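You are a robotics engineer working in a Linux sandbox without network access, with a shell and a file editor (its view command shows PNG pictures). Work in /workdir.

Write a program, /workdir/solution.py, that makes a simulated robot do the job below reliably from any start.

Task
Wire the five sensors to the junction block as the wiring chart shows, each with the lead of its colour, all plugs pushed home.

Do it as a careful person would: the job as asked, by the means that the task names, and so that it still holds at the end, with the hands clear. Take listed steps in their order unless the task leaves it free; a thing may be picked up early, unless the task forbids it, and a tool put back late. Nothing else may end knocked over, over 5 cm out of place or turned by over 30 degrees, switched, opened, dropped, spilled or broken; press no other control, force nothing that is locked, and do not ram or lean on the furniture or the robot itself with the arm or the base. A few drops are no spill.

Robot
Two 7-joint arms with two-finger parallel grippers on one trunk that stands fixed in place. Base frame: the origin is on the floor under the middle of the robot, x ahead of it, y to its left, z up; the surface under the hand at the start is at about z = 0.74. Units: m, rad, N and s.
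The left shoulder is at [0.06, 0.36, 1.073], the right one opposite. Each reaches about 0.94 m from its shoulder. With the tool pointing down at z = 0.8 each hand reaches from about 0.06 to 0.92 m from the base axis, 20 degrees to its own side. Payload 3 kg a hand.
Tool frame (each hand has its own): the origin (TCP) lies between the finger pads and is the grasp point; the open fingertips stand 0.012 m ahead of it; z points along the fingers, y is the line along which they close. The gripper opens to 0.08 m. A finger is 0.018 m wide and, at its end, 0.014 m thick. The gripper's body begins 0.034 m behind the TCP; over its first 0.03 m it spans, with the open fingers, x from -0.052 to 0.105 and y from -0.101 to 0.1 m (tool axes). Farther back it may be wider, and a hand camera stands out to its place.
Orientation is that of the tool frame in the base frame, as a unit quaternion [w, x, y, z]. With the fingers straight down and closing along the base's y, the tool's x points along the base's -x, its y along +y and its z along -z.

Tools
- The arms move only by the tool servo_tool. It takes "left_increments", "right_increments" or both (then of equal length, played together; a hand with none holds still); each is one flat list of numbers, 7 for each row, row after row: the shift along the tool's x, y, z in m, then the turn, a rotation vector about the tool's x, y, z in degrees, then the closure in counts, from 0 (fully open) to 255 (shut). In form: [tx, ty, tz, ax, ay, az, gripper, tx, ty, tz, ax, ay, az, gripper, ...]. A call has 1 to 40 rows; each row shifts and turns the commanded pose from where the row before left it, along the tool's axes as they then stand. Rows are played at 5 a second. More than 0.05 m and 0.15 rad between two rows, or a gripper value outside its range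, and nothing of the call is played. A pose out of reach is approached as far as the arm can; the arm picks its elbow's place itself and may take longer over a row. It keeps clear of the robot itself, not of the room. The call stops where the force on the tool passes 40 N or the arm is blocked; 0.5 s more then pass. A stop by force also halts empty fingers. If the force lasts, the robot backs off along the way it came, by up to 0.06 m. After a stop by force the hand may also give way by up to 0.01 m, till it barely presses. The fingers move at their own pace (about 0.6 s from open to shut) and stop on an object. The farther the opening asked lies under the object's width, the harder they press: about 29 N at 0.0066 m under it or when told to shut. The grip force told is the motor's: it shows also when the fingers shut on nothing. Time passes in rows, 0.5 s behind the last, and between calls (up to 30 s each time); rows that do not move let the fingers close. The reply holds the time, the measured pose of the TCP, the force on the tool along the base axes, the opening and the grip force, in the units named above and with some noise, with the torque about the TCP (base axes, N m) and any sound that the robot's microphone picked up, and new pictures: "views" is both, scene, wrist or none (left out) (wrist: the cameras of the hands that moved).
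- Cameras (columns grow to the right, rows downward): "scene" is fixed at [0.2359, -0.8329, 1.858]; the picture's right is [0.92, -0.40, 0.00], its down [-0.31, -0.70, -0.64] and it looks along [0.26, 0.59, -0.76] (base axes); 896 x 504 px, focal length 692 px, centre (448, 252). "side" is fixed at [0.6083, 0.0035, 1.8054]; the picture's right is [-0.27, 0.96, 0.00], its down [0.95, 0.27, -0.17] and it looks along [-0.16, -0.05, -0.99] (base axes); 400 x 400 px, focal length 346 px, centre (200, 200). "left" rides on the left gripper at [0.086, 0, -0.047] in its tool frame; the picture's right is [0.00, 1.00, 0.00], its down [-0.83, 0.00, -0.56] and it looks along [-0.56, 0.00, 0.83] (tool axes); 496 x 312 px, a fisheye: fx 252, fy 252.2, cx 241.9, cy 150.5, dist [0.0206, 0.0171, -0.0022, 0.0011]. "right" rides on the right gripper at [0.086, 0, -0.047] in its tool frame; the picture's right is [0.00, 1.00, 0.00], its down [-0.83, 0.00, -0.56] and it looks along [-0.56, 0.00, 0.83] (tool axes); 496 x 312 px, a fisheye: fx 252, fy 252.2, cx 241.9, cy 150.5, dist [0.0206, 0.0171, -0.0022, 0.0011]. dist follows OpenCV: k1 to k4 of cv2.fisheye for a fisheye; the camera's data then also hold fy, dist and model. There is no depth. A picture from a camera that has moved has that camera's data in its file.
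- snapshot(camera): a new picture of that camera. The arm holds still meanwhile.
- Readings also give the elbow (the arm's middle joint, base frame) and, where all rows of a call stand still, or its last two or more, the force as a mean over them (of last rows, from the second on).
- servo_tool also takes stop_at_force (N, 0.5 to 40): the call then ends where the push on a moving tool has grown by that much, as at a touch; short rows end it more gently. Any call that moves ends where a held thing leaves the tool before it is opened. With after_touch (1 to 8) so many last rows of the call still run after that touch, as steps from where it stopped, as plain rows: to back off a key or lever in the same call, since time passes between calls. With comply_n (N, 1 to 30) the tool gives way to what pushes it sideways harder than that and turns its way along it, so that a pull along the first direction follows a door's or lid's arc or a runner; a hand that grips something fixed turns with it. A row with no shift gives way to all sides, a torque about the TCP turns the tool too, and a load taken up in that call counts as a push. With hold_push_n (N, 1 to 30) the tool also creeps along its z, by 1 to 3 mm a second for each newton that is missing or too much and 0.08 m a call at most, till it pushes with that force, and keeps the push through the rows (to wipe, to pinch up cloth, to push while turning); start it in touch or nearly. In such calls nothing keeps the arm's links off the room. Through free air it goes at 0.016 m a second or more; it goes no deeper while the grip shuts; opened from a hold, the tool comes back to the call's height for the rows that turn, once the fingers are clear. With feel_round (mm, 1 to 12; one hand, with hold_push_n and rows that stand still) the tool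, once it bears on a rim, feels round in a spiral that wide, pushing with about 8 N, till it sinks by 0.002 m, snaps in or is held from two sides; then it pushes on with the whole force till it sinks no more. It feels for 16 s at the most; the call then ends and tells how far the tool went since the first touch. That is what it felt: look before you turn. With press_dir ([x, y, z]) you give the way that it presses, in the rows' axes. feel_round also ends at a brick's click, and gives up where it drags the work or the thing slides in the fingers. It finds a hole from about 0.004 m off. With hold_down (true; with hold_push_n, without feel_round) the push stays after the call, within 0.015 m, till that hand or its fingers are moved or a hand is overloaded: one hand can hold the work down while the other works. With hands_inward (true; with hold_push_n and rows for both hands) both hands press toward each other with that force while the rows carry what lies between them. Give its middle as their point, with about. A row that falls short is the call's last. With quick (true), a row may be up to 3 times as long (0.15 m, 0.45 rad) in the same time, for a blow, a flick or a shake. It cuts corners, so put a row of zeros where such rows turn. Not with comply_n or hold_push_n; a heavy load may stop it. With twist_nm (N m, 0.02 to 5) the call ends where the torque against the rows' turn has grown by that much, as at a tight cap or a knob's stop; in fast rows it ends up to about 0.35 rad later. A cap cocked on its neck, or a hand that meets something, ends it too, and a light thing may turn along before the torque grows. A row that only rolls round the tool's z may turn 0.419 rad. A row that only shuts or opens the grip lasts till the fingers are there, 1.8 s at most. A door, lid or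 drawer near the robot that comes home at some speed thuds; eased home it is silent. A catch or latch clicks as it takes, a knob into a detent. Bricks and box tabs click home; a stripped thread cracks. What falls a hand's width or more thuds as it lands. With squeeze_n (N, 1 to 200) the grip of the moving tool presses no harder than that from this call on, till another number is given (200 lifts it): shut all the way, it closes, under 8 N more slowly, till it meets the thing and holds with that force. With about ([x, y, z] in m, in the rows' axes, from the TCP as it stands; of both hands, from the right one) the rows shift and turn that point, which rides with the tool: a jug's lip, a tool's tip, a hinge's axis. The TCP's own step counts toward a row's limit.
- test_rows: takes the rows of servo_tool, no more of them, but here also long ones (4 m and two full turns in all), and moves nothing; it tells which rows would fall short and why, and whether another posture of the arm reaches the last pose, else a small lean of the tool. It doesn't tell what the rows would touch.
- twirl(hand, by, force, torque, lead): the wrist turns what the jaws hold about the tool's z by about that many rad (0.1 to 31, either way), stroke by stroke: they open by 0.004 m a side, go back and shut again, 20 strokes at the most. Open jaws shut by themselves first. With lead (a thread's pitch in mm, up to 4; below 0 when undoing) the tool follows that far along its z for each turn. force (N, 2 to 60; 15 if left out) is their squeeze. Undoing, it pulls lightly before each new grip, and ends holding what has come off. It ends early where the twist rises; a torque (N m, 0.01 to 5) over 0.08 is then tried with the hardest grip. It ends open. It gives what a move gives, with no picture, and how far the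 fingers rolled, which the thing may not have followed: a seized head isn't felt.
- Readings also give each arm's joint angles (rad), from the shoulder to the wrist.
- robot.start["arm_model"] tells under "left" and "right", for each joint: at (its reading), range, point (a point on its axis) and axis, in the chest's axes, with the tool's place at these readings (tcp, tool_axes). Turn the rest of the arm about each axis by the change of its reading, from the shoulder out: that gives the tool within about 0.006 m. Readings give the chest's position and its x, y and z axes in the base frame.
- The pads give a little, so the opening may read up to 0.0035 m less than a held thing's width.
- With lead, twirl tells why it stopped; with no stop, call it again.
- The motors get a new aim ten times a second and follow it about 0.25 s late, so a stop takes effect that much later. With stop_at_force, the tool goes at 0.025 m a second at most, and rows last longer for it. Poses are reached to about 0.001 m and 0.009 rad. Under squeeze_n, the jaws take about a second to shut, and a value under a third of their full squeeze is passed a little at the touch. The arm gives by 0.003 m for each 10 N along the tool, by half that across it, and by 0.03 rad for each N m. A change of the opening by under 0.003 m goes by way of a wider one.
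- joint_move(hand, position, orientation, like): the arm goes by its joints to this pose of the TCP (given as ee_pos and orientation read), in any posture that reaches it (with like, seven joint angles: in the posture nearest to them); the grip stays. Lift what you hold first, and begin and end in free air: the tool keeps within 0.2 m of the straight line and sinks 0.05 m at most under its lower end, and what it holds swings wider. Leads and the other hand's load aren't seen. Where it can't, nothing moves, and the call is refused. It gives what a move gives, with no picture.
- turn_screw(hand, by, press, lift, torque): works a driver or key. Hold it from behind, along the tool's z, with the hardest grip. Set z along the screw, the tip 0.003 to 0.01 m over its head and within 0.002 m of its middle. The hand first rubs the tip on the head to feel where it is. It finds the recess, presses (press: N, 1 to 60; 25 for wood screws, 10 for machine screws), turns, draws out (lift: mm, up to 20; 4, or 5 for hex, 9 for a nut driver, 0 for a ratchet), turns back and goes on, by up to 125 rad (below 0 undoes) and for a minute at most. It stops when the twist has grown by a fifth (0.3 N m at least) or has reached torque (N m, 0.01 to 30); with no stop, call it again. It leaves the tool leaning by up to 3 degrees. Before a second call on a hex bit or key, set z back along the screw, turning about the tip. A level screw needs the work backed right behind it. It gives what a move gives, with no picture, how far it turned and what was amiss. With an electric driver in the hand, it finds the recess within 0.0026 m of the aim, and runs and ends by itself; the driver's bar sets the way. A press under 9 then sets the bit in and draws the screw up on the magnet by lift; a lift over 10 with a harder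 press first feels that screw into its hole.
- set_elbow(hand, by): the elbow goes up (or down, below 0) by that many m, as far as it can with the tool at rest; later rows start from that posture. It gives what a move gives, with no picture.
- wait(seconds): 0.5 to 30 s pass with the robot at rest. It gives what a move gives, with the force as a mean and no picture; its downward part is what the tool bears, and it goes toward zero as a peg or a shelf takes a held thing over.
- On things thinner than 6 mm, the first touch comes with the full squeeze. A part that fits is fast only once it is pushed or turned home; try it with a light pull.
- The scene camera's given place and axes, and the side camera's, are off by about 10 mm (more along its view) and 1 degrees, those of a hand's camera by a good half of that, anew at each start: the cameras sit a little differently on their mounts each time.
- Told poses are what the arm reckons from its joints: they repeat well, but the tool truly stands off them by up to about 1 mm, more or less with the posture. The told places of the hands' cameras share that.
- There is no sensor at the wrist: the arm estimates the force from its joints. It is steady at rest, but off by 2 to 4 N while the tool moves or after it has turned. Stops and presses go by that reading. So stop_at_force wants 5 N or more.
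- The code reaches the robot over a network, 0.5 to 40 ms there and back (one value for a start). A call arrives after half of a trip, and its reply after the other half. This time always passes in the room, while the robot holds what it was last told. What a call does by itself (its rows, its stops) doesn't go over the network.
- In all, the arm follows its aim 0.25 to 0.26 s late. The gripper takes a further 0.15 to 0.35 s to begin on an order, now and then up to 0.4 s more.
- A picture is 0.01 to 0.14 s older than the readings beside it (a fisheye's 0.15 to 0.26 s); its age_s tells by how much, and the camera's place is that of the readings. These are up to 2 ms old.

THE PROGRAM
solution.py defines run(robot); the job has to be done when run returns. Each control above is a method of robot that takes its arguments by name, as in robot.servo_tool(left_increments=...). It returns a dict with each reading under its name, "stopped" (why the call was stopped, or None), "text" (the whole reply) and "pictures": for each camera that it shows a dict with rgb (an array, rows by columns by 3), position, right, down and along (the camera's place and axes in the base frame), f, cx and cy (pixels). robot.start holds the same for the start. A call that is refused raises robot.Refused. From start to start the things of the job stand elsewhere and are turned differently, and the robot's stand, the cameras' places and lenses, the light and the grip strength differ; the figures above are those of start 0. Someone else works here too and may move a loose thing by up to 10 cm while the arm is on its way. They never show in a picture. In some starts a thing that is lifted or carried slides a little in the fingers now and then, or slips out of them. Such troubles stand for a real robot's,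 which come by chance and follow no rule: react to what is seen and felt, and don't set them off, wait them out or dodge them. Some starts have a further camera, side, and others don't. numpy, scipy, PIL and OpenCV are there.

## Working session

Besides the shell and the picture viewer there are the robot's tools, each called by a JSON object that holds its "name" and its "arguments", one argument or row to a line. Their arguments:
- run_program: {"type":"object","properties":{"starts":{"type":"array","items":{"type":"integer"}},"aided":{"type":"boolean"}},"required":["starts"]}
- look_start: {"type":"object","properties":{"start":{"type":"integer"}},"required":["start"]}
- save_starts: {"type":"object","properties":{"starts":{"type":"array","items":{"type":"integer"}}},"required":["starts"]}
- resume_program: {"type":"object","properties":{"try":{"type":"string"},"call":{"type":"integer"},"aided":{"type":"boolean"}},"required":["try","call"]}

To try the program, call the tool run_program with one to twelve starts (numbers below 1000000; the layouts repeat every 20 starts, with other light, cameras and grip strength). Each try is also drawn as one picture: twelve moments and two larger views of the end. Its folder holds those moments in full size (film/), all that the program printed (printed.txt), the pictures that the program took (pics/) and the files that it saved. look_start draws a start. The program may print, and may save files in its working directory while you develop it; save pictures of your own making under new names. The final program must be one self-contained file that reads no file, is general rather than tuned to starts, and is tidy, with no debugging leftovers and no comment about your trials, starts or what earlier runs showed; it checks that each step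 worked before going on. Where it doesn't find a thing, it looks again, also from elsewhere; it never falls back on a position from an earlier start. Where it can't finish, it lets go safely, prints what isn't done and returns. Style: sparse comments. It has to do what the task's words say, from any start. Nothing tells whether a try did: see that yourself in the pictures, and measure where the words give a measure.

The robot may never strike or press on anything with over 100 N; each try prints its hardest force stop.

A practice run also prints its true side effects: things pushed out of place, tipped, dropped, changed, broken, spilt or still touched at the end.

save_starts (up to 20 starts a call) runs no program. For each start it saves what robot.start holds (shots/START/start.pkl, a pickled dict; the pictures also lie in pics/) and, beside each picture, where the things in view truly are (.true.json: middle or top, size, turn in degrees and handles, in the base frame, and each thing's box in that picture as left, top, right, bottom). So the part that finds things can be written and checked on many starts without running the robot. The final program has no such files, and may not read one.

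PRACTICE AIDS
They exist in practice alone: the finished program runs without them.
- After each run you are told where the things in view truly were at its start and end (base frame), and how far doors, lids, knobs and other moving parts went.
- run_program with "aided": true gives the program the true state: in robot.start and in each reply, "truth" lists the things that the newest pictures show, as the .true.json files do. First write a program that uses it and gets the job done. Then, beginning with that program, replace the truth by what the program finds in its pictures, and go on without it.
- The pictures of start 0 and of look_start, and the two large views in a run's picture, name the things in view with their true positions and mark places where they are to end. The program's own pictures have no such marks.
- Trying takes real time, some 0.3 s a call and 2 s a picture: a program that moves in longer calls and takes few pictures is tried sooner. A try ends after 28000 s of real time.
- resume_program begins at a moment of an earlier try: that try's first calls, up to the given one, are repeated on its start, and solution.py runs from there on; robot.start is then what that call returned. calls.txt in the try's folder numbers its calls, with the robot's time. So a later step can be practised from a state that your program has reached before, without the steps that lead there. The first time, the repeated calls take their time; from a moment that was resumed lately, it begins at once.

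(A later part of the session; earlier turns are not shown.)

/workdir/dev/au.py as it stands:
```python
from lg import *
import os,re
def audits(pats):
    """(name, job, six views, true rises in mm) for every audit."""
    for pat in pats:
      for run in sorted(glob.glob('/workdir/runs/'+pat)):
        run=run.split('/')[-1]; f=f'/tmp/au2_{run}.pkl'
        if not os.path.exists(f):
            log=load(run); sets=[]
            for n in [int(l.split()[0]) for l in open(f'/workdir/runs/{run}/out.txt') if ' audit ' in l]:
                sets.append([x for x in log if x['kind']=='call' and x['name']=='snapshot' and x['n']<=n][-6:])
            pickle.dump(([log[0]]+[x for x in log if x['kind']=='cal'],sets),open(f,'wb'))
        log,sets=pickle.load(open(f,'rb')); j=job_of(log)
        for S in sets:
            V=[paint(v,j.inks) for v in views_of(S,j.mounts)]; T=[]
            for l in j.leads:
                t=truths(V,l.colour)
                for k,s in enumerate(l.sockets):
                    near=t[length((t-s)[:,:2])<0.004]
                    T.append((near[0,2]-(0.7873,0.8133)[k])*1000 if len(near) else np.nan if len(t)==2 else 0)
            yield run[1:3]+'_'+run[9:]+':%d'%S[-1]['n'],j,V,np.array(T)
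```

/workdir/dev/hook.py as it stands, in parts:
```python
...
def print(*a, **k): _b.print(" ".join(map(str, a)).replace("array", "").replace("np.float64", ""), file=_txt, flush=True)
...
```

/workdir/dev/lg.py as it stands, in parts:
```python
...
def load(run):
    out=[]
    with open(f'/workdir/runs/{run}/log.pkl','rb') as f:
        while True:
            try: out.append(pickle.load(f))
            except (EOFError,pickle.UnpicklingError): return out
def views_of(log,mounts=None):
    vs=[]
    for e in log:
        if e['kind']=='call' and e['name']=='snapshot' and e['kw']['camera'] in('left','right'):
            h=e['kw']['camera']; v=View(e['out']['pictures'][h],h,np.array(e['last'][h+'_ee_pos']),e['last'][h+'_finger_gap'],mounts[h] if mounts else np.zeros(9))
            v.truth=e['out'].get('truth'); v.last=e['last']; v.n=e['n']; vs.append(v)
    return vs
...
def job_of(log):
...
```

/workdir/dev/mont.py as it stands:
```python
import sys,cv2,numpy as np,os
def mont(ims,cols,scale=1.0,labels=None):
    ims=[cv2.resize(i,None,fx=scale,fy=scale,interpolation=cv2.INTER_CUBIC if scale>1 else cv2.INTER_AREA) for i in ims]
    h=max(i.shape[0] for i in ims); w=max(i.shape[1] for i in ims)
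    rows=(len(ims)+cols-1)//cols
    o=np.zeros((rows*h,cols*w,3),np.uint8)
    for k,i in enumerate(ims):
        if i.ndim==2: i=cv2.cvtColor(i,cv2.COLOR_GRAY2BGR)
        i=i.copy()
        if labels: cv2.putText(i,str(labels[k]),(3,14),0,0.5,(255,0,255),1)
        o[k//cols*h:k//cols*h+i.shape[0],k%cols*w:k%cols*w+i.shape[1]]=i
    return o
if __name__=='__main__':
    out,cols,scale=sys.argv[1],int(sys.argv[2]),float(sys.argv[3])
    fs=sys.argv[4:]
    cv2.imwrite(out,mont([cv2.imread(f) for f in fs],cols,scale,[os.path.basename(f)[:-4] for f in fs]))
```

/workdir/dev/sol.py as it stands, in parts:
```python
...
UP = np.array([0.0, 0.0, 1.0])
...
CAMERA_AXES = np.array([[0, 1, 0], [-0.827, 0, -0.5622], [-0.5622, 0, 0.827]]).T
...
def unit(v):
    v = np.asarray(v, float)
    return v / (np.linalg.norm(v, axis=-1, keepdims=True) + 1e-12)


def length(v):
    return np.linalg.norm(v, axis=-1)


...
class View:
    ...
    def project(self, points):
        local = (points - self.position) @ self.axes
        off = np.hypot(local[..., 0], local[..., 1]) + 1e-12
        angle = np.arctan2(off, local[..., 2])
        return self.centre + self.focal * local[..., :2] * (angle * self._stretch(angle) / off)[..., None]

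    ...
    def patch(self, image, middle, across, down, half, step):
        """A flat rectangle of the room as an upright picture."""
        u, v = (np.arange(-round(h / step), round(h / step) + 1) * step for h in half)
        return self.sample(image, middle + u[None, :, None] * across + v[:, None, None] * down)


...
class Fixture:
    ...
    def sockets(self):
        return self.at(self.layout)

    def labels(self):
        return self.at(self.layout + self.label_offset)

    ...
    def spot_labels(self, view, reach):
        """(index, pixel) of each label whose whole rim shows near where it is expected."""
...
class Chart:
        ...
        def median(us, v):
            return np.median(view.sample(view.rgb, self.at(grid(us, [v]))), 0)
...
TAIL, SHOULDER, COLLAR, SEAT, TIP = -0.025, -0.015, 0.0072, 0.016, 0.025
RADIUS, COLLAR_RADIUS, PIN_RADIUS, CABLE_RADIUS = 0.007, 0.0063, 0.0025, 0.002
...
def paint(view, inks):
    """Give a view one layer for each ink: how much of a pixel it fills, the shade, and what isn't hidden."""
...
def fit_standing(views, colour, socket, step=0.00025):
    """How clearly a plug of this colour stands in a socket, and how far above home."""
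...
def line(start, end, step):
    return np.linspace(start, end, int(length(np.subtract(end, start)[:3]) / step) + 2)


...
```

```bash
cd /workdir/dev; cut -c1-220 /workdir/runs/038_start228/out.txt; cat > t9.py <<'EOF'
from lg import *
log=load(sys.argv[1])
last=None
for e in log:
    if e['kind']=='call':
        T=e['out'].get('truth')
        s=[(x['name'][:3],x['centre'][2]) for x in T or [] if x['name'].endswith('plug') and x['centre'][0]>0.68]
        print(e['n'],e['name'],{k:v for k,v in e['kw'].items() if k!='press_dir'},np.round(e['last'].get('right_ee_pos',0),4),s)
EOF
python3 t9.py 038_start228 | cut -c1-230; cat show.py
```

```text
0 t=0 survey [0 0 0 0] [ 0.5571 -0.0504 -0.0523] 0.7405768183123705 ['B1 to X5', 'B2 to X1', 'B3 to X7', 'B4 to X2', 'B5 to X4'] [([ 0.1, -0.7,  0.1]), ([-0.1,  0.7, -0.2])]
14 t=1089 audit y0+ 0.98 0.3 | y1+ 0.88 0.5 | o0+ 1.02 0.3 | o1+ 0.89 -0.5 | g0+ 0.86 0.5 | g1+ 0.70 0.0 | p0+ 1.01 0.3 | p1+ 1.17 3.0 | b0+ 0.85 0.3 | b1+ 0.79 -0.5
14 t=1089 insertion right [245. -30.] 0.7
14 t=1089 insertion left [115. -30.] 0.7
19 t=1107 again [ 0.1 -1.5  0.9] [-0.9 -3.9  2.2] 0.0133
21 t=1111 again [ 1.7 -0.6 -0.4] [-4.6 -5.2 22.2] 0.0125
   [24 t=1115] stopped in row 3 (right hand): the force on the tool changed by as much as was asked; the commanded pose now lies on the row's line, as far along as the tool got
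24 t=1115 caught [-0.0027 -0.0008 -0.0033] [-1.5 -2.   3.6]
39 t=1148 audit y0+ 0.99 0.3 | y1+ 0.79 0.3 | o0+ 1.01 0.3 | o1+ 0.91 -1.0 | g0+ 0.85 0.5 | g1+ 0.91 1.0 | p0+ 1.00 -0.3 | p1+ 1.14 2.0 | b0+ 0.88 -1.0 | b1+ 0.79 0.5
39 t=1148 insertion right [245. -30.] 0.7
39 t=1148 insertion left [115. -30.] 0.7
44 t=1166 again [ 0.8 -1.7  1.4] [-1.9 -2.7  0.9] 0.0133
46 t=1169 again [ 1.4 -1.2  0.8] [-7.1 -3.4 21.9] 0.0125
64 t=1207 audit y0+ 1.01 0.0 | y1+ 0.79 0.3 | o0+ 1.03 0.3 | o1+ 0.89 -0.5 | g0+ 0.87 0.3 | g1+ 1.07 1.0 | p0+ 0.98 -0.5 | p1+ 1.09 1.5 | b0+ 0.89 -1.0 | b1+ 0.84 0.5
64 t=1207 END 10 64 t=1207
1 servo_tool {'right_increments': 2} [ 0.5741 -0.2903  0.915 ] [('yel', 0.814), ('ora', 0.813), ('gre', 0.813), ('pur', 0.815), ('bla', 0.813)]
2 snapshot {'camera': 'right'} [ 0.5741 -0.2903  0.915 ] [('yel', 0.814), ('ora', 0.813), ('gre', 0.813), ('pur', 0.815), ('bla', 0.813)]
3 servo_tool {'right_increments': 6} [ 0.5115 -0.249   0.9075] [('yel', 0.814), ('ora', 0.813), ('gre', 0.813), ('pur', 0.815), ('bla', 0.813)]
4 snapshot {'camera': 'right'} [ 0.5115 -0.249   0.9075] [('yel', 0.814), ('ora', 0.813), ('gre', 0.813), ('pur', 0.815), ('bla', 0.813)]
5 servo_tool {'right_increments': 7} [ 0.4741 -0.1992  0.9006] [('yel', 0.814), ('ora', 0.813), ('gre', 0.813), ('pur', 0.815), ('bla', 0.813)]
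6 snapshot {'camera': 'right'} [ 0.4741 -0.1992  0.9006] [('yel', 0.814), ('ora', 0.813), ('gre', 0.813), ('pur', 0.815), ('bla', 0.813)]
7 servo_tool {'right_increments': 15} [ 0.5514 -0.6796  1.0515] [('yel', 0.814), ('ora', 0.813), ('gre', 0.813), ('pur', 0.815), ('bla', 0.813)]
8 joint_move {'hand': 'right', 'position': [0.5514, -0.6796, 1.0515], 'orientation': [3.904154020832972e-17, -0.001999995000018686, 0.9999975000093749, -0.0009999975000093595], 'like': [-0.5770173137016179, 0.1322042875761981, -0.
9 servo_tool {'left_increments': 16} [ 0.5513 -0.6797  1.052 ] [('yel', 0.814), ('ora', 0.813), ('gre', 0.813), ('pur', 0.815), ('bla', 0.813)]
10 snapshot {'camera': 'left'} [ 0.5513 -0.6797  1.052 ] [('yel', 0.814), ('ora', 0.813), ('gre', 0.813), ('pur', 0.815), ('bla', 0.813)]
11 servo_tool {'left_increments': 6} [ 0.5513 -0.6795  1.052 ] [('yel', 0.814), ('ora', 0.813), ('gre', 0.813), ('pur', 0.815), ('bla', 0.813)]
12 snapshot {'camera': 'left'} [ 0.5513 -0.6795  1.052 ] [('yel', 0.814), ('ora', 0.813), ('gre', 0.813), ('pur', 0.815), ('bla', 0.813)]
13 servo_tool {'left_increments': 8} [ 0.5513 -0.6795  1.052 ] [('yel', 0.814), ('ora', 0.813), ('gre', 0.813), ('pur', 0.815), ('bla', 0.813)]
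14 snapshot {'camera': 'left'} [ 0.5513 -0.6795  1.052 ] [('yel', 0.814), ('ora', 0.813), ('gre', 0.813), ('pur', 0.815), ('bla', 0.813)]
15 servo_tool {'left_increments': 17} [ 0.5512 -0.6793  1.0521] [('yel', 0.814), ('ora', 0.813), ('gre', 0.813), ('pur', 0.815), ('bla', 0.813)]
16 servo_tool {'right_increments': 18} [ 0.6946 -0.1496  0.9556] [('yel', 0.814), ('ora', 0.813), ('gre', 0.813), ('pur', 0.815), ('bla', 0.813)]
17 servo_tool {'right_increments': 7} [ 0.6991 -0.1373  0.8816] [('yel', 0.814), ('ora', 0.813), ('gre', 0.813), ('pur', 0.815), ('bla', 0.813)]
18 servo_tool {'right_increments': 4, 'stop_at_force': 10} [ 0.711  -0.1157  0.8369] [('yel', 0.814), ('ora', 0.813), ('gre', 0.813), ('pur', 0.815), ('bla', 0.814)]
19 servo_tool {'right_increments': 6, 'squeeze_n': 6} [ 0.7104 -0.1149  0.8361] [('yel', 0.814), ('ora', 0.813), ('gre', 0.813), ('pur', 0.815), ('bla', 0.814)]
20 servo_tool {'right_increments': 2, 'squeeze_n': 200} [ 0.7106 -0.1145  0.8361] [('yel', 0.814), ('ora', 0.813), ('gre', 0.813), ('pur', 0.815), ('bla', 0.814)]
21 servo_tool {'right_increments': 8, 'hold_push_n': 22} [ 0.712  -0.114   0.8348] [('yel', 0.814), ('ora', 0.813), ('gre', 0.813), ('pur', 0.814), ('bla', 0.814)]
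22 servo_tool {'right_increments': 2} [ 0.7113 -0.1147  0.8345] [('yel', 0.814), ('ora', 0.813), ('gre', 0.813), ('pur', 0.814), ('bla', 0.814)]
23 servo_tool {'right_increments': 2, 'squeeze_n': 200} [ 0.7105 -0.1163  0.8352] [('yel', 0.814), ('ora', 0.813), ('gre', 0.813), ('pur', 0.814), ('bla', 0.814)]
24 servo_tool {'right_increments': 40, 'stop_at_force': 6} [ 0.7086 -0.1155  0.8312] [('yel', 0.814), ('ora', 0.813), ('gre', 0.813), ('pur', 0.814), ('bla', 0.814)]
25 servo_tool {'right_increments': 40, 'stop_at_force': 6} [ 0.6939 -0.1507  0.9467] [('yel', 0.814), ('ora', 0.813), ('gre', 0.813), ('pur', 0.814), ('bla', 0.815)]
26 servo_tool {'right_increments': 27, 'stop_at_force': 6} [ 0.6896 -0.1615  1.0269] [('yel', 0.814), ('ora', 0.813), ('gre', 0.813), ('pur', 0.814), ('bla', 0.815)]
27 servo_tool {'right_increments': 9} [ 0.5745 -0.2904  0.9144] [('yel', 0.814), ('ora', 0.813), ('gre', 0.813), ('pur', 0.814), ('bla', 0.815)]
28 snapshot {'camera': 'right'} [ 0.5745 -0.2904  0.9144] [('yel', 0.814), ('ora', 0.813), ('gre', 0.813), ('pur', 0.814), ('bla', 0.815)]
29 servo_tool {'right_increments': 6} [ 0.5109 -0.2484  0.9087] [('yel', 0.814), ('ora', 0.813), ('gre', 0.813), ('pur', 0.814), ('bla', 0.815)]
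30 snapshot {'camera': 'right'} [ 0.5109 -0.2484  0.9087] [('yel', 0.814), ('ora', 0.813), ('gre', 0.813), ('pur', 0.814), ('bla', 0.815)]
31 servo_tool {'right_increments': 7} [ 0.4747 -0.2002  0.9011] [('yel', 0.814), ('ora', 0.813), ('gre', 0.813), ('pur', 0.814), ('bla', 0.815)]
32 snapshot {'camera': 'right'} [ 0.4747 -0.2002  0.9011] [('yel', 0.814), ('ora', 0.813), ('gre', 0.813), ('pur', 0.814), ('bla', 0.815)]
33 servo_tool {'right_increments': 15} [ 0.5509 -0.6794  1.05  ] [('yel', 0.814), ('ora', 0.813), ('gre', 0.813), ('pur', 0.814), ('bla', 0.815)]
34 servo_tool {'left_increments': 16} [ 0.5506 -0.6795  1.0496] [('yel', 0.814), ('ora', 0.813), ('gre', 0.813), ('pur', 0.814), ('bla', 0.815)]
35 snapshot {'camera': 'left'} [ 0.5506 -0.6795  1.0496] [('yel', 0.814), ('ora', 0.813), ('gre', 0.813), ('pur', 0.814), ('bla', 0.815)]
36 servo_tool {'left_increments': 6} [ 0.5507 -0.6793  1.0496] [('yel', 0.814), ('ora', 0.813), ('gre', 0.813), ('pur', 0.814), ('bla', 0.815)]
37 snapshot {'camera': 'left'} [ 0.5507 -0.6793  1.0496] [('yel', 0.814), ('ora', 0.813), ('gre', 0.813), ('pur', 0.814), ('bla', 0.815)]
38 servo_tool {'left_increments': 8} [ 0.5508 -0.6793  1.0496] [('yel', 0.814), ('ora', 0.813), ('gre', 0.813), ('pur', 0.814), ('bla', 0.815)]
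39 snapshot {'camera': 'left'} [ 0.5508 -0.6793  1.0496] [('yel', 0.814), ('ora', 0.813), ('gre', 0.813), ('pur', 0.814), ('bla', 0.815)]
40 servo_tool {'left_increments': 17} [ 0.5509 -0.6792  1.0496] [('yel', 0.814), ('ora', 0.813), ('gre', 0.813), ('pur', 0.814), ('bla', 0.815)]
41 servo_tool {'right_increments': 18} [ 0.6917 -0.1488  0.9532] [('yel', 0.814), ('ora', 0.813), ('gre', 0.813), ('pur', 0.814), ('bla', 0.815)]
42 servo_tool {'right_increments': 7} [ 0.7    -0.1369  0.8802] [('yel', 0.814), ('ora', 0.813), ('gre', 0.813), ('pur', 0.814), ('bla', 0.815)]
43 servo_tool {'right_increments': 4, 'stop_at_force': 10} [ 0.711  -0.1149  0.8362] [('yel', 0.814), ('ora', 0.813), ('gre', 0.813), ('pur', 0.814), ('bla', 0.815)]
44 servo_tool {'right_increments': 6, 'squeeze_n': 6} [ 0.7111 -0.1151  0.8356] [('yel', 0.814), ('ora', 0.813), ('gre', 0.813), ('pur', 0.814), ('bla', 0.815)]
45 servo_tool {'right_increments': 2, 'squeeze_n': 200} [ 0.7113 -0.1152  0.8356] [('yel', 0.814), ('ora', 0.813), ('gre', 0.813), ('pur', 0.814), ('bla', 0.815)]
46 servo_tool {'right_increments': 8, 'hold_push_n': 22} [ 0.7117 -0.1146  0.835 ] [('yel', 0.814), ('ora', 0.813), ('gre', 0.813), ('pur', 0.814), ('bla', 0.814)]
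47 servo_tool {'right_increments': 2} [ 0.7118 -0.1145  0.835 ] [('yel', 0.814), ('ora', 0.813), ('gre', 0.813), ('pur', 0.814), ('bla', 0.814)]
48 servo_tool {'right_increments': 2, 'squeeze_n': 200} [ 0.7107 -0.1158  0.8361] [('yel', 0.814), ('ora', 0.813), ('gre', 0.813), ('pur', 0.814), ('bla', 0.815)]
49 servo_tool {'right_increments': 40, 'stop_at_force': 6} [ 0.6938 -0.1473  0.94  ] [('yel', 0.814), ('ora', 0.813), ('gre', 0.813), ('pur', 0.814), ('bla', 0.816)]
50 servo_tool {'right_increments': 26, 'stop_at_force': 6} [ 0.6906 -0.1563  1.0181] [('yel', 0.814), ('ora', 0.813), ('gre', 0.813), ('pur', 0.814), ('bla', 0.816)]
51 servo_tool {'right_increments': 9} [ 0.5732 -0.2902  0.9149] [('yel', 0.814), ('ora', 0.813), ('gre', 0.813), ('pur', 0.814), ('bla', 0.816)]
52 snapshot {'camera': 'right'} [ 0.5732 -0.2902  0.9149] [('yel', 0.814), ('ora', 0.813), ('gre', 0.813), ('pur', 0.814), ('bla', 0.816)]
53 servo_tool {'right_increments': 6} [ 0.5104 -0.2488  0.9083] [('yel', 0.814), ('ora', 0.813), ('gre', 0.813), ('pur', 0.814), ('bla', 0.816)]
54 snapshot {'camera': 'right'} [ 0.5104 -0.2488  0.9083] [('yel', 0.814), ('ora', 0.813), ('gre', 0.813), ('pur', 0.814), ('bla', 0.816)]
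55 servo_tool {'right_increments': 7} [ 0.4752 -0.2002  0.9017] [('yel', 0.814), ('ora', 0.813), ('gre', 0.813), ('pur', 0.814), ('bla', 0.816)]
56 snapshot {'camera': 'right'} [ 0.4752 -0.2002  0.9017] [('yel', 0.814), ('ora', 0.813), ('gre', 0.813), ('pur', 0.814), ('bla', 0.816)]
57 servo_tool {'right_increments': 15} [ 0.5506 -0.6797  1.0475] [('yel', 0.814), ('ora', 0.813), ('gre', 0.813), ('pur', 0.814), ('bla', 0.816)]
58 joint_move {'hand': 'right', 'position': [0.5506, -0.6797, 1.0475], 'orientation': [-0.0029999595008201618, -0.0029999595008201006, 0.9999865002733688, 0.0029999595008200907], 'like': [-0.579426815746441, 0.13904495840726042, 0
59 servo_tool {'left_increments': 16} [ 0.5505 -0.6799  1.0476] [('yel', 0.814), ('ora', 0.813), ('gre', 0.813), ('pur', 0.814), ('bla', 0.816)]
60 snapshot {'camera': 'left'} [ 0.5505 -0.6799  1.0476] [('yel', 0.814), ('ora', 0.813), ('gre', 0.813), ('pur', 0.814), ('bla', 0.816)]
61 servo_tool {'left_increments': 6} [ 0.5506 -0.6798  1.0476] [('yel', 0.814), ('ora', 0.813), ('gre', 0.813), ('pur', 0.814), ('bla', 0.816)]
62 snapshot {'camera': 'left'} [ 0.5506 -0.6798  1.0476] [('yel', 0.814), ('ora', 0.813), ('gre', 0.813), ('pur', 0.814), ('bla', 0.816)]
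63 servo_tool {'left_increments': 8} [ 0.5506 -0.6799  1.0476] [('yel', 0.814), ('ora', 0.813), ('gre', 0.813), ('pur', 0.814), ('bla', 0.816)]
64 snapshot {'camera': 'left'} [ 0.5506 -0.6799  1.0476] [('yel', 0.814), ('ora', 0.813), ('gre', 0.813), ('pur', 0.814), ('bla', 0.816)]
65 servo_tool {'left_increments': 17} [ 0.5508 -0.6796  1.0476] [('yel', 0.814), ('ora', 0.813), ('gre', 0.813), ('pur', 0.814), ('bla', 0.816)]
from lg import *
run=sys.argv[1]; log=load(run); want=[int(a) for a in sys.argv[2:]]
S={e['n']:e for e in log if e['kind']=='call' and e['name']=='snapshot'}
if not want: print([(n,e['kw']['camera'][:2]) for n,e in S.items()]); sys.exit()
ims=[];lab=[]
for w in want:
    n=max(k for k in S if k<=w); e=S[n]; c=e['kw']['camera']; im=np.asarray(e['out']['pictures'][c]['rgb'])[:,:,::-1].astype(np.uint8)
    if c=='scene':
        p=e['out']['pictures'][c]; cal=[x for x in log if x['kind']=='cal'][0]; d=np.r_[cal['block'][:2],0.82]-p['position']
        u,v=[int(p['f']*(d@p[k])/(d@p['along'])+p[o]) for k,o in (('right','cx'),('down','cy'))]
        im=cv2.resize(cv2.getRectSubPix(np.ascontiguousarray(im),(372,234),(u,v)),(496,312),interpolation=cv2.INTER_CUBIC)
    if c=='side': im=cv2.resize(im,(312,312))
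    ims.append(np.ascontiguousarray(im)); lab.append('%d %s t=%.0f'%(n,c,e['last'].get('time',0)))
cv2.imwrite('../v/a.png',mont(ims,min(3,len(ims)) if len(ims)!=4 else 2,1.0 if len(ims)>2 else 1.5,lab))
```

```bash
cd /workdir/dev; python3 show.py 038_start228 52 54 56 60 62 64; cat > t8.py <<'EOF'
from lg import *
log=load(sys.argv[1]); j=job_of(log); V=[paint(v,j.inks) for v in views_of(log,j.mounts)]
l=j.leads[int(sys.argv[2])]; s=l.sockets[int(sys.argv[3])]
ims=[];lab=[]
for S in (V[:6],V[-6:]):
  for v in S:
    sight=s+SEAT*UP-v.position
    a=[v.patch(im,s+0.026*UP,unit(np.cross(sight,UP)),-UP,(0.013,0.036),0.00025) for im in (v.rgb,v.layers[l.colour][...,0])]
    im=np.hstack([np.clip(a[0][...,::-1]*1.3,0,255),np.repeat(np.clip(a[1]*200,0,255)[...,None],3,2)]).astype(np.uint8)
    for h in (0,SEAT-COLLAR,SEAT-SHOULDER): 
        y=int((0.062-h)/0.00025); cv2.line(im,(0,y),(12,y),(0,0,255),1)
    ims.append(im); lab.append('%d %.2f %.1f'%(v.n,*(np.array(fit_standing([v],l.colour,s))*[1,1000])))
cv2.imwrite('../v/b.png',mont(ims,6,1.0,lab))
EOF
python3 t8.py 038_start228 4 1
```

```text
(no output)
```

View /workdir/v/a.png

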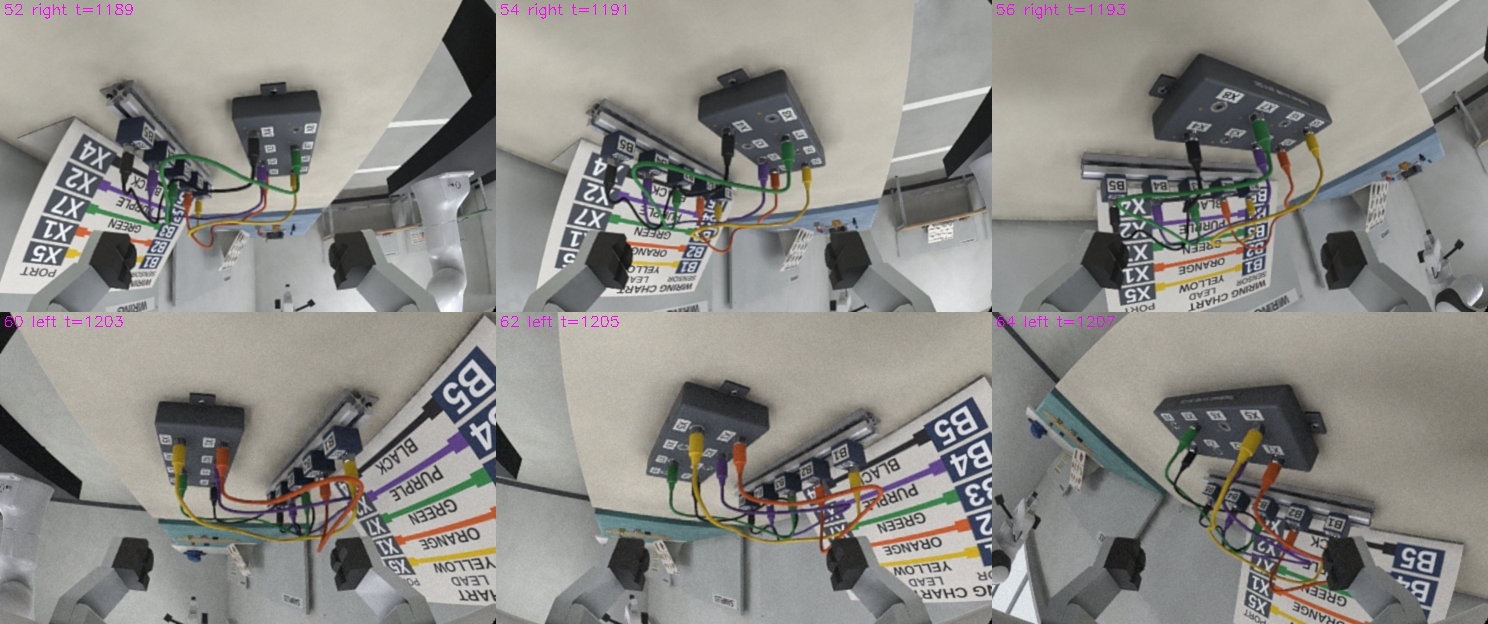

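View /workdir/v/b.png

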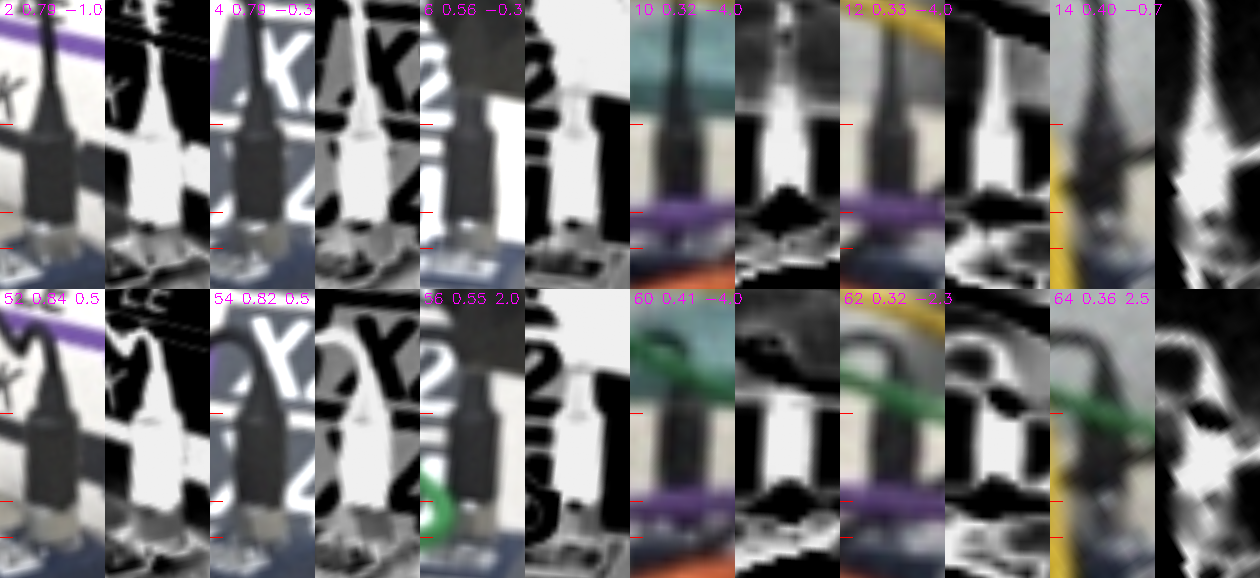

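```bash
cd /workdir/runs; for d in 032_* 033_* 037_*; do echo "$d $(grep -m1 order $d/out.txt | cut -d' ' -f4-9)"; grep " audit " $d/out.txt | python3 -c "
import sys,re
L=sys.stdin.readlines()
if len(L)>1:
  for l in L: print('    ',' '.join(a+':'+c for a,b,c in re.findall(r'(\w\d)\+ (\S+) (\S+)',l)))
"; done; cd ../dev; python3 - <<'EOF'
from lg import *
log=load('038_start228')
for e in log:
    if e['kind']=='call' and e['n'] in (1,18,21,25,46,49,64):
        print(e['n'],[(x['name'][:3],x['centre'],x.get('tilt')) for x in e['out'].get('truth') or [] if x['name'] in('purple plug','black plug') and x['centre'][0]>0.68])
print([x for x in e['out']['truth'] if x['name']=='black plug'])
EOF
```

```text
032_start200 ['B4', 'B5', 'B3', 'B2', 'B1'] 4.7
032_start201 ['B4', 'B5', 'B3', 'B2', 'B1'] 2.3
032_start202 ['B4', 'B5', 'B3', 'B2', 'B1'] 2.6
     y0:0.0 y1:0.0 o0:0.5 o1:0.0 g0:-0.7 g1:-0.7 p0:-0.7 p1:1.3 b0:-2.0 b1:-1.5
     y0:0.0 y1:-0.5 o0:0.5 o1:-0.3 g0:-0.3 g1:-0.3 p0:-0.5 p1:0.0 b0:-1.0 b1:-0.7
032_start203 ['B4', 'B5', 'B3', 'B2', 'B1'] 1.8
032_start204 ['B4', 'B5', 'B3', 'B2', 'B1'] 5.1
032_start205 ['B4', 'B5', 'B3', 'B2', 'B1'] 2.5
     y0:0.5 y1:0.5 o0:0.7 o1:0.7 g0:-0.3 g1:1.5 p0:-1.0 p1:1.7 b0:-0.5 b1:-0.3
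     y0:0.0 y1:-0.3 o0:0.3 o1:-0.3 g0:-0.7 g1:0.3 p0:-1.3 p1:0.7 b0:-1.3 b1:-0.5
032_start206 ['B4', 'B5', 'B3', 'B2', 'B1'] 5.8
032_start207 ['B4', 'B5', 'B3', 'B2', 'B1'] 5.9
     o0:0.7 o1:3.5 g0:0.7 g1:0.0 p0:0.0 p1:2.3 b0:-0.3 b1:0.3
     o0:0.3 g0:0.0 g1:-1.3 p0:-0.7 p1:0.0 b0:-1.3 b1:-1.0
     y0:-0.5 y1:-0.7 o0:-0.3 o1:-0.5 g0:0.0 g1:-1.0 p0:-0.5 p1:1.0 b0:-0.7 b1:-0.7
     y0:-0.3 y1:-0.3 o0:0.0 o1:-0.5 g0:0.0 g1:-1.5 p0:-0.7 p1:0.0 b0:-0.3 b1:-0.7
032_start208 ['B4', 'B5', 'B3', 'B2', 'B1'] 4.4
     y0:0.7 y1:0.3 o0:0.7 o1:-0.5 g0:0.7 g1:0.0 p0:1.0 p1:0.3 b0:1.5 b1:-0.5
     y0:0.5 y1:0.0 o0:0.7 o1:-1.0 g0:1.0 g1:-0.3 p0:0.7 p1:0.0 b0:1.0 b1:-0.5
032_start209 ['B4', 'B5', 'B3', 'B2', 'B1'] 10.4
     y0:0.5 y1:0.0 o0:0.5 o1:-0.7 g0:0.7 g1:0.3 p0:0.0 p1:1.5 b0:-0.7 b1:-0.3
     y0:0.3 y1:-0.3 o0:0.5 o1:-0.5 g0:0.7 g1:-1.0 p0:0.0 p1:2.0 b0:-0.5 b1:0.0
     y0:0.5 y1:0.0 o0:0.7 o1:0.0 g0:1.0 g1:-2.0 p0:0.3 p1:1.7 b0:-0.3 b1:0.5
033_start210 ['B4', 'B5', 'B3', 'B2', 'B1'] 2.1
033_start211 ['B4', 'B5', 'B3', 'B2', 'B1'] 4.6
033_start212 ['B4', 'B5', 'B3', 'B2', 'B1'] 2.3
     y0:0.5 y1:0.3 o0:0.5 o1:0.3 g0:0.5 g1:0.0 p0:0.3 p1:2.5 b0:0.0 b1:0.3
     y0:0.5 y1:0.3 o0:0.5 o1:0.3 g0:0.5 g1:0.0 p0:-0.3 p1:1.5 b0:0.0 b1:0.3
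033_start213 ['B4', 'B5', 'B3', 'B2', 'B1'] 3.5
033_start214 ['B4', 'B5', 'B3', 'B2', 'B1'] 4.6
     y0:0.0 y1:0.3 o0:0.0 o1:1.5 g0:0.3 g1:0.5 p0:0.0 p1:1.3 b0:0.0 b1:-0.7
     y0:-0.3 y1:-0.3 o0:0.0 o1:0.0 g0:0.5 g1:0.5 p0:0.0 p1:1.3 b0:-0.3 b1:-0.7
033_start215 ['B4', 'B5', 'B3', 'B2', 'B1'] 5.5
033_start216 ['B4', 'B5', 'B3', 'B2', 'B1'] 12.3
     y0:-0.3 y1:-0.3 o0:-0.3 o1:-0.3 g0:0.5 g1:1.0 p0:-0.5 p1:0.0 b0:-0.5 b1:-0.7
     y0:0.0 y1:0.0 o0:0.3 o1:0.3 g0:0.5 g1:0.5 p0:-0.3 p1:-1.7 b0:0.0 b1:-0.3
033_start217 ['B4', 'B5', 'B3', 'B2', 'B1'] 4.5
     o0:0.7 o1:10.2 g0:1.0 g1:-0.3 p0:0.7 p1:3.0 b0:0.5 b1:0.3
     o0:0.0 g0:0.0 g1:-0.7 p0:-0.3 p1:0.5 b0:0.0 b1:0.0
     o0:0.0 o1:5.8 g0:0.3 g1:-0.5 p0:0.0 p1:0.7 b0:0.3 b1:-0.3
     o0:0.0 o1:-2.5 g0:0.5 g1:-0.3 p0:0.0 p1:0.7 b0:-0.3 b1:0.0
     y0:0.3 y1:-0.7 o0:0.3 o1:-0.3 g0:0.3 g1:0.0 p0:0.0 p1:2.0 b0:-0.5 b1:-0.5
     y0:0.3 y1:-0.5 o0:0.3 o1:0.3 g0:0.3 g1:-0.5 p0:-0.3 p1:1.3 b0:0.0 b1:-0.3
033_start218 ['B4', 'B5', 'B3', 'B2', 'B1'] 5.9
033_start219 ['B4', 'B5', 'B3', 'B2', 'B1'] 2.3
033_start220 ['B4', 'B5', 'B3', 'B2', 'B1'] 4.7
033_start221 ['B4', 'B5', 'B3', 'B2', 'B1'] 2.3
     y0:0.3 y1:0.0 o0:0.5 o1:0.0 g0:0.7 g1:0.3 p0:0.3 p1:2.3 b0:-0.5 b1:0.0
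     y0:0.5 y1:0.3 o0:0.3 o1:0.0 g0:0.5 g1:1.7 p0:0.5 p1:0.7 b0:-0.5 b1:0.3
037_start222 ['B4', 'B5', 'B3', 'B2', 'B1'] 2.6
037_start223 ['B4', 'B5', 'B3', 'B2', 'B1'] 1.8
037_start224 ['B4', 'B5', 'B3', 'B2', 'B1'] 5.1
037_start225 ['B4', 'B5', 'B3', 'B2', 'B1'] 2.5
037_start226 ['B4', 'B5', 'B3', 'B2', 'B1'] 5.8
037_start227 ['B4', 'B5', 'B3', 'B2', 'B1'] 5.9
     y0:0.3 y1:0.0 o0:0.5 o1:-0.3 g0:0.5 g1:0.0 p0:0.0 p1:1.5 b0:-0.5 b1:0.0
     y0:-0.3 y1:-0.3 o0:0.3 o1:0.7 g0:0.0 g1:-0.3 p0:-0.3 p1:1.5 b0:-0.5 b1:0.3
037_start228 ['B4', 'B5', 'B3', 'B2', 'B1'] 4.4
     y0:0.0 y1:0.0 o0:0.3 o1:-0.3 g0:0.3 g1:0.5 p0:0.0 p1:2.5 b0:-0.5 b1:-0.7
     y0:-0.3 y1:0.0 o0:0.3 o1:-0.3 g0:0.3 g1:0.7 p0:-0.5 p1:1.3 b0:-0.3 b1:0.5
037_start229 ['B4', 'B5', 'B3', 'B2', 'B1'] 9.8
037_start231 ['B4', 'B5', 'B3', 'B2', 'B1'] 4.8
037_start237 ['B4', 'B5', 'B3', 'B2', 'B1'] 4.5
     y0:-0.5 y1:-0.5 o0:-0.3 o1:0.0 g0:0.0 g1:0.3 p0:-0.5 p1:1.3 b0:-0.5 b1:0.3
     y0:-0.5 y1:-0.3 o0:-0.3 o1:0.0 g0:0.0 g1:0.0 p0:-0.7 p1:1.0 b0:-0.3 b1:-0.3
037_start240 ['B4', 'B5', 'B3', 'B2', 'B1'] 4.7
     y0:-0.5 y1:-0.7 o0:-0.3 o1:1.0 g0:0.0 g1:0.0 p0:-0.7 p1:-0.7 b0:-0.7 b1:0.0
     y0:-0.3 y1:-0.7 o0:-0.3 o1:2.0 g0:0.0 g1:0.5 p0:-0.3 p1:-0.3 b0:-0.5 b1:0.0
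     y0:-0.5 y1:-0.5 o0:-0.3 o1:1.5 g0:-0.5 g1:0.7 p0:-0.5 p1:0.0 b0:-0.7 b1:0.0
037_start241 ['B4', 'B5', 'B3', 'B2', 'B1'] 2.3
1 [('pur', [0.713, -0.108, 0.815], 5), ('bla', [0.712, -0.17, 0.813], 1)]
18 [('pur', [0.713, -0.108, 0.815], 5), ('bla', [0.714, -0.165, 0.814], 14)]
21 [('pur', [0.714, -0.108, 0.814], 8), ('bla', [0.713, -0.165, 0.814], 15)]
25 [('pur', [0.713, -0.109, 0.814], 4), ('bla', [0.712, -0.17, 0.815], 1)]
46 [('pur', [0.714, -0.109, 0.814], 6), ('bla', [0.714, -0.164, 0.814], 16)]
49 [('pur', [0.713, -0.109, 0.814], 4), ('bla', [0.712, -0.17, 0.816], 2)]
64 [('pur', [0.713, -0.109, 0.814], 4), ('bla', [0.712, -0.17, 0.816], 2)]
[{'name': 'black plug', 'centre': [0.583, -0.122, 0.788], 'size': [0.014, 0.014, 0.05], 'yaw': 125.0, 'tilt': 2, 'foot_top_z': [0.763, 0.813]}, {'name': 'black plug', 'centre': [0.712, -0.17, 0.816], 'size': [0.014, 0.014, 0.05], 'yaw': -100.0, 'tilt': 2, 'foot_top_z': [0.791, 0.841]}]
```

```bash
cd /workdir/dev; cat > t7.py <<'EOF'
from lg import *
log=load(sys.argv[1]); j=job_of(log); V=views_of(log,j.mounts)
S={e['n']:e for e in log if e['kind']=='call'}
for v in V[-18:]:
    out=[]
    for f in (j.block,j.rail):
        F=f.spot_labels(v,0.008)
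        d=np.array([p-v.project(f.labels()[i]) for i,p in F]).reshape(-1,2)
        out.append('%d %s %s'%(len(F),np.median(d,0).round(1) if len(F) else '', d.std(0).round(1) if len(F) else ''))
    p=S[v.n]['out']['pictures'][v.hand]
    R=Rotation.from_quat(np.roll(v.last[v.hand+'_orientation'],-1)).as_matrix()@CAMERA_AXES
    print(v.n,v.hand,*out,'| pic-vs-reading',(1000*Rotation.from_matrix(R.T@v.told_axes).as_rotvec()).round(1),(1000*(p['position']-v.told_position)).round(1),p.get('age_s'))
print({k:x for k,x in p.items() if k!='rgb'}); print({k:x for k,x in S[v.n]['out'].items() if k not in('pictures','truth')})
EOF
python3 t7.py 038_start228
```

```text
2 right 2 [ 0.3 -0.2] [0.1 0.1] 1 [ 0.4 -0. ] [0. 0.] | pic-vs-reading [ 0.6 -1.3 -1.2] [ 0.3 -1.   0.8] 0.189
4 right 3 [0.3 0. ] [0.1 0. ] 0   | pic-vs-reading [ 1.7  0.4 -0.5] [ 0.2 -0.9  0.4] 0.212
6 right 5 [ 0.4 -0. ] [0.2 0.1] 0   | pic-vs-reading [ 0.3 -0.6 -1.1] [ 0.6 -0.9  1. ] 0.189
10 left 2 [ 0.3 -0.3] [0. 0.] 1 [0.5 0.4] [0. 0.] | pic-vs-reading [-1.7  0.3  1.3] [ 0.5 -1.3  1.1] 0.173
12 left 3 [ 0.4 -0.3] [0.  0.1] 0   | pic-vs-reading [-2.7  0.   0.7] [ 0.4 -1.   1.1] 0.186
14 left 4 [0.3 0.3] [0.2 0. ] 0   | pic-vs-reading [-2.3  1.2  0.1] [ 0.8 -1.1  0.9] 0.173
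28 right 2 [ 0.4 -0.3] [0. 0.] 1 [ 0.9 -0.2] [0. 0.] | pic-vs-reading [ 1.1  1.  -0.5] [ 0.2 -0.9  0.5] 0.213
30 right 4 [ 0.4 -0.2] [0.1 0.1] 0   | pic-vs-reading [ 1.4  2.4 -1.1] [ 0.2 -0.6  0.8] 0.218
32 right 5 [ 0.4 -0.1] [0.3 0.1] 0   | pic-vs-reading [ 0.1  1.4 -3.1] [ 0.4 -0.8  0.8] 0.192
35 left 2 [ 0.3 -0.1] [0.1 0. ] 1 [0.3 0.5] [0. 0.] | pic-vs-reading [-0.9  1.4 -0.4] [ 0.5 -1.1  1.2] 0.185
37 left 3 [ 0.3 -0.4] [0.1 0.1] 0   | pic-vs-reading [-0.8 -1.7 -0.5] [ 0.6 -1.2  1.3] 0.188
39 left 4 [0.4 0.6] [0.2 0.1] 0   | pic-vs-reading [-2.6 -0.6 -0.1] [ 0.4 -1.   0.9] 0.189
52 right 2 [ 0.2 -0.4] [0.1 0. ] 1 [ 0.9 -0.2] [0. 0.] | pic-vs-reading [ 2.4  1.1 -0.4] [ 0.2 -0.9  0.8] 0.209
54 right 4 [ 0.5 -0.3] [0.1 0. ] 0   | pic-vs-reading [ 1.7  1.2 -0.6] [ 0.1 -0.8  0.8] 0.201
56 right 5 [ 0.3 -0.1] [0.2 0.1] 0   | pic-vs-reading [ 1.2 -0.4 -0.9] [ 0.3 -0.9  0.7] 0.211
60 left 2 [ 0.3 -0.2] [0.1 0. ] 1 [1.  0.3] [0. 0.] | pic-vs-reading [-2.8  0.6  0.9] [ 0.7 -1.1  1.2] 0.178
62 left 3 [ 0.3 -0.5] [0.  0.1] 0   | pic-vs-reading [-1.9  0.2 -0.6] [ 0.8 -1.3  1. ] 0.184
64 left 4 [0.8 0.3] [0.1 0. ] 0   | pic-vs-reading [-1.2 -1.8 -0.6] [ 0.8 -1.2  0.9] 0.198
{'position': array([0.3923, 0.1656, 0.9012]), 'right': array([ 0.4897,  0.7269, -0.4816]), 'down': array([0.6089, 0.1102, 0.7856]), 'along': array([ 0.6241, -0.6779, -0.3886]), 'f': 252.0, 'cx': 241.9, 'cy': 150.5, 'fy': 252.2, 'dist': array([ 0.0206,  0.0171, -0.0022,  0.0011]), 'model': 'fisheye', 'age_s': 0.198}
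{'stopped': None, 'taken': ''}
```

```bash
cd /workdir/dev; cat > t6.py <<'EOF'
from lg import *
log=load(sys.argv[1]); j=job_of(log); V=[paint(v,j.inks) for v in views_of(log,j.mounts)]
ims=[];lab=[]
for c in (4,3):
 l=j.leads[c]; s=l.sockets[1]
 for v in (V[0],V[-6],V[1],V[-5],V[2],V[-4]):
    sight=s+SEAT*UP-v.position
    a=v.patch(v.rgb,s+0.018*UP,unit(np.cross(sight,UP)),-UP,(0.013,0.028),0.000125)
    im=np.ascontiguousarray(np.clip(a[...,::-1]*1.5,0,255).astype(np.uint8))
    for h in np.arange(-0.01,0.046,0.005): 
        y=int((0.046-h)/0.000125); im[y,::6]=(0,0,255)
    ims.append(im); lab.append('%d %.2f %.1f'%(v.n,*(np.array(fit_standing([v],l.colour,s))*[1,1000])))
cv2.imwrite('../v/b.png',mont(ims,6,1.0,lab))
EOF
python3 t6.py 038_start228
```

```text
(no output)
```

View /workdir/v/b.png

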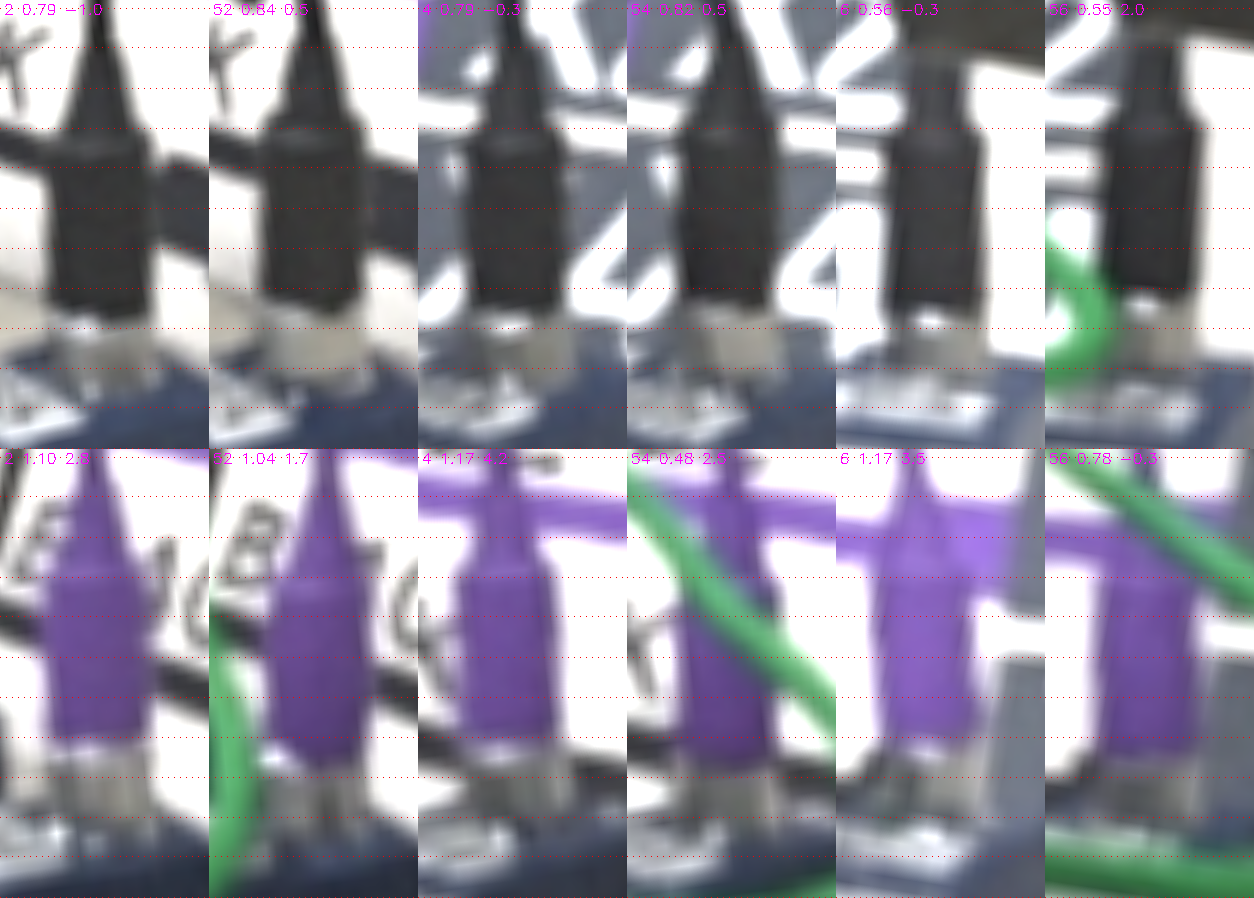

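```bash
cd /workdir/dev; for d in $(grep -l " audit " ../runs/*/out.txt | cut -d/ -f3 | cut -d_ -f1 | sort -u); do echo -n "$d:$(ls -d ../runs/${d}_* | wc -l) "; done; ls /tmp/au2_* | wc -l; cat > t5.py <<'EOF'
from au import *
D=[]
for name,j,V,T in audits(['02[5-9]_*','03*']):
    if len(V)<6 or V[0].position[2]>0.97: continue
    D.append((name,[(l.colour,l.sockets) for l in j.leads],V,T,V[0].truth is not None))
print(len(D),sum(d[4] for d in D))
pickle.dump(D,open('/tmp/audits.pkl','wb'))
for name,L,V,T,aided in D:
    if aided: print(name,T.round(0))
EOF
time python3 t5.py
```

```text
013:3 015:1 016:3 017:4 018:6 020:6 021:1 022:1 023:6 031:1 032:10 033:12 035:1 036:1 037:12 038:1 6bash:  8765 Killed                     python3 t5.py

real	0m36.588s
user	0m13.762s
sys	0m11.743s
```

```bash
cd /workdir/dev; free -m | head -2; df -h /tmp | tail -1; rm -f /tmp/audits.pkl; cat > t5.py <<'EOF'
from au import *
D=[]
step=0.00025
for name,j,V,T in audits(sys.argv[2:]):
    if len(V)<6 or V[0].position[2]>0.97: continue
    aided=V[0].truth is not None
    for i,(l,end) in enumerate(itertools.product(j.leads,(0,1))):
        s=l.sockets[end]; P=[]
        score,rise=fit_standing(V,l.colour,s)
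        for v in V:
            sight=s+SEAT*UP-v.position
            front=s-RADIUS*unit(sight*[1,1,0])+(SEAT-COLLAR)*UP
            f=lambda im: v.patch(im,front,unit(np.cross(sight,UP)),UP,(0.011,0.018),step).astype(np.float16)
            P.append(dict(rgb=f(v.rgb),fills=np.array([f(x[...,0].copy()) for x in v.layers]),shade=f(v.layers[0][...,1].copy()),clear=f(v.clear),pixel=length(sight)/v.focal[0],one=fit_standing([v],l.colour,s),slope=-sight[2]/length(sight[:2])))
        D.append(dict(name=name,colour=l.colour,end=end,true=T[i] if aided else np.nan,score=score,rise=1000*rise,P=P))
    print(name,aided,T.round(0) if aided else '')
pickle.dump(D,open('/workdir/dev/%s.pkl'%sys.argv[1],'wb'))
EOF
time python3 t5.py A1 '018_*' '020_*' '021_*' '022_*' '023_*' '031_*' '035_*' '036_*' '038_*'; python3 t5.py A2 '032_*' '033_*' '037_*' | wc -l; ls -la A?.pkl
```

```text
               total        used        free      shared  buff/cache   available
Mem:            3984         249        3828          13          60        3734
/dev/vda        252G   11G   71G  14% /
21_11:18 True [-0.  1. -0. -0. -0. -0.  1.  3. -0. -0.]
22_11:18 True [-0.  1. -0. -0. -0. -0.  1.  3. -0. -0.]
22_11:49 True [-0.  1. -0. -0. -0. -0.  1.  1. -0. -0.]
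23_12:477 True [-0. -0. -0.  1. -0. -0.  3.  4. -0. -0.]
23_12:506 True [-0. -0. -0.  1. -0. -0.  1. -0. -0. -0.]
23_14:446 True [-0. -0. -0. -0. -0. -0. -0. -0. -0. -0.]
23_15:420 True [-0. -0. -0. -0. -0. -0. -0. -0. -0. -0.]
23_17:443 True [-0. -0. -0. -0. -0. -0. -0. -0. -0. -0.]
23_18:460 True [ 1. -0. -0. -0. -0. -0.  2.  5. -0. -0.]
23_18:481 True [ 1. -0. -0. -0. -0. -0.  2. nan -0.  1.]
23_18:502 True [ 1. -0. -0. -0. -0. -0.  2. nan -0.  1.]
23_18:624 True [ 1. -0. -0. -0.  1. -0. -0. -0. -0.  1.]
23_18:646 True [ 1. -0. -0. -0.  1. -0. -0. -0. -0.  1.]
23_19:466 True [ 1. -0. -0. -0. -0. -0. -0. -0. -0. -0.]
31_11:56 True [-0.  3. -0. -0. -0. -0.  1.  3. -0. -0.]
31_11:92 True [-0.  1. -0. -0. -0. -0.  1. -0. -0. -0.]
35_212:38 False 
36_221:39 False 
38_228:14 True [-0.  1. -0. -0. -0. -0.  1.  2.  1. -0.]
38_228:39 True [-0.  1. -0. -0. -0. -0.  1.  1.  1.  2.]
38_228:64 True [-0.  1. -0. -0. -0. -0.  1.  1.  1.  3.]
56
-rw-r--r-- 1 agent agent 325543868 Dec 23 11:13 A1.pkl
-rw-r--r-- 1 agent agent 868111574 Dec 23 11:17 A2.pkl
real	1m48.464s
user	1m45.712s
sys	0m2.126s
```

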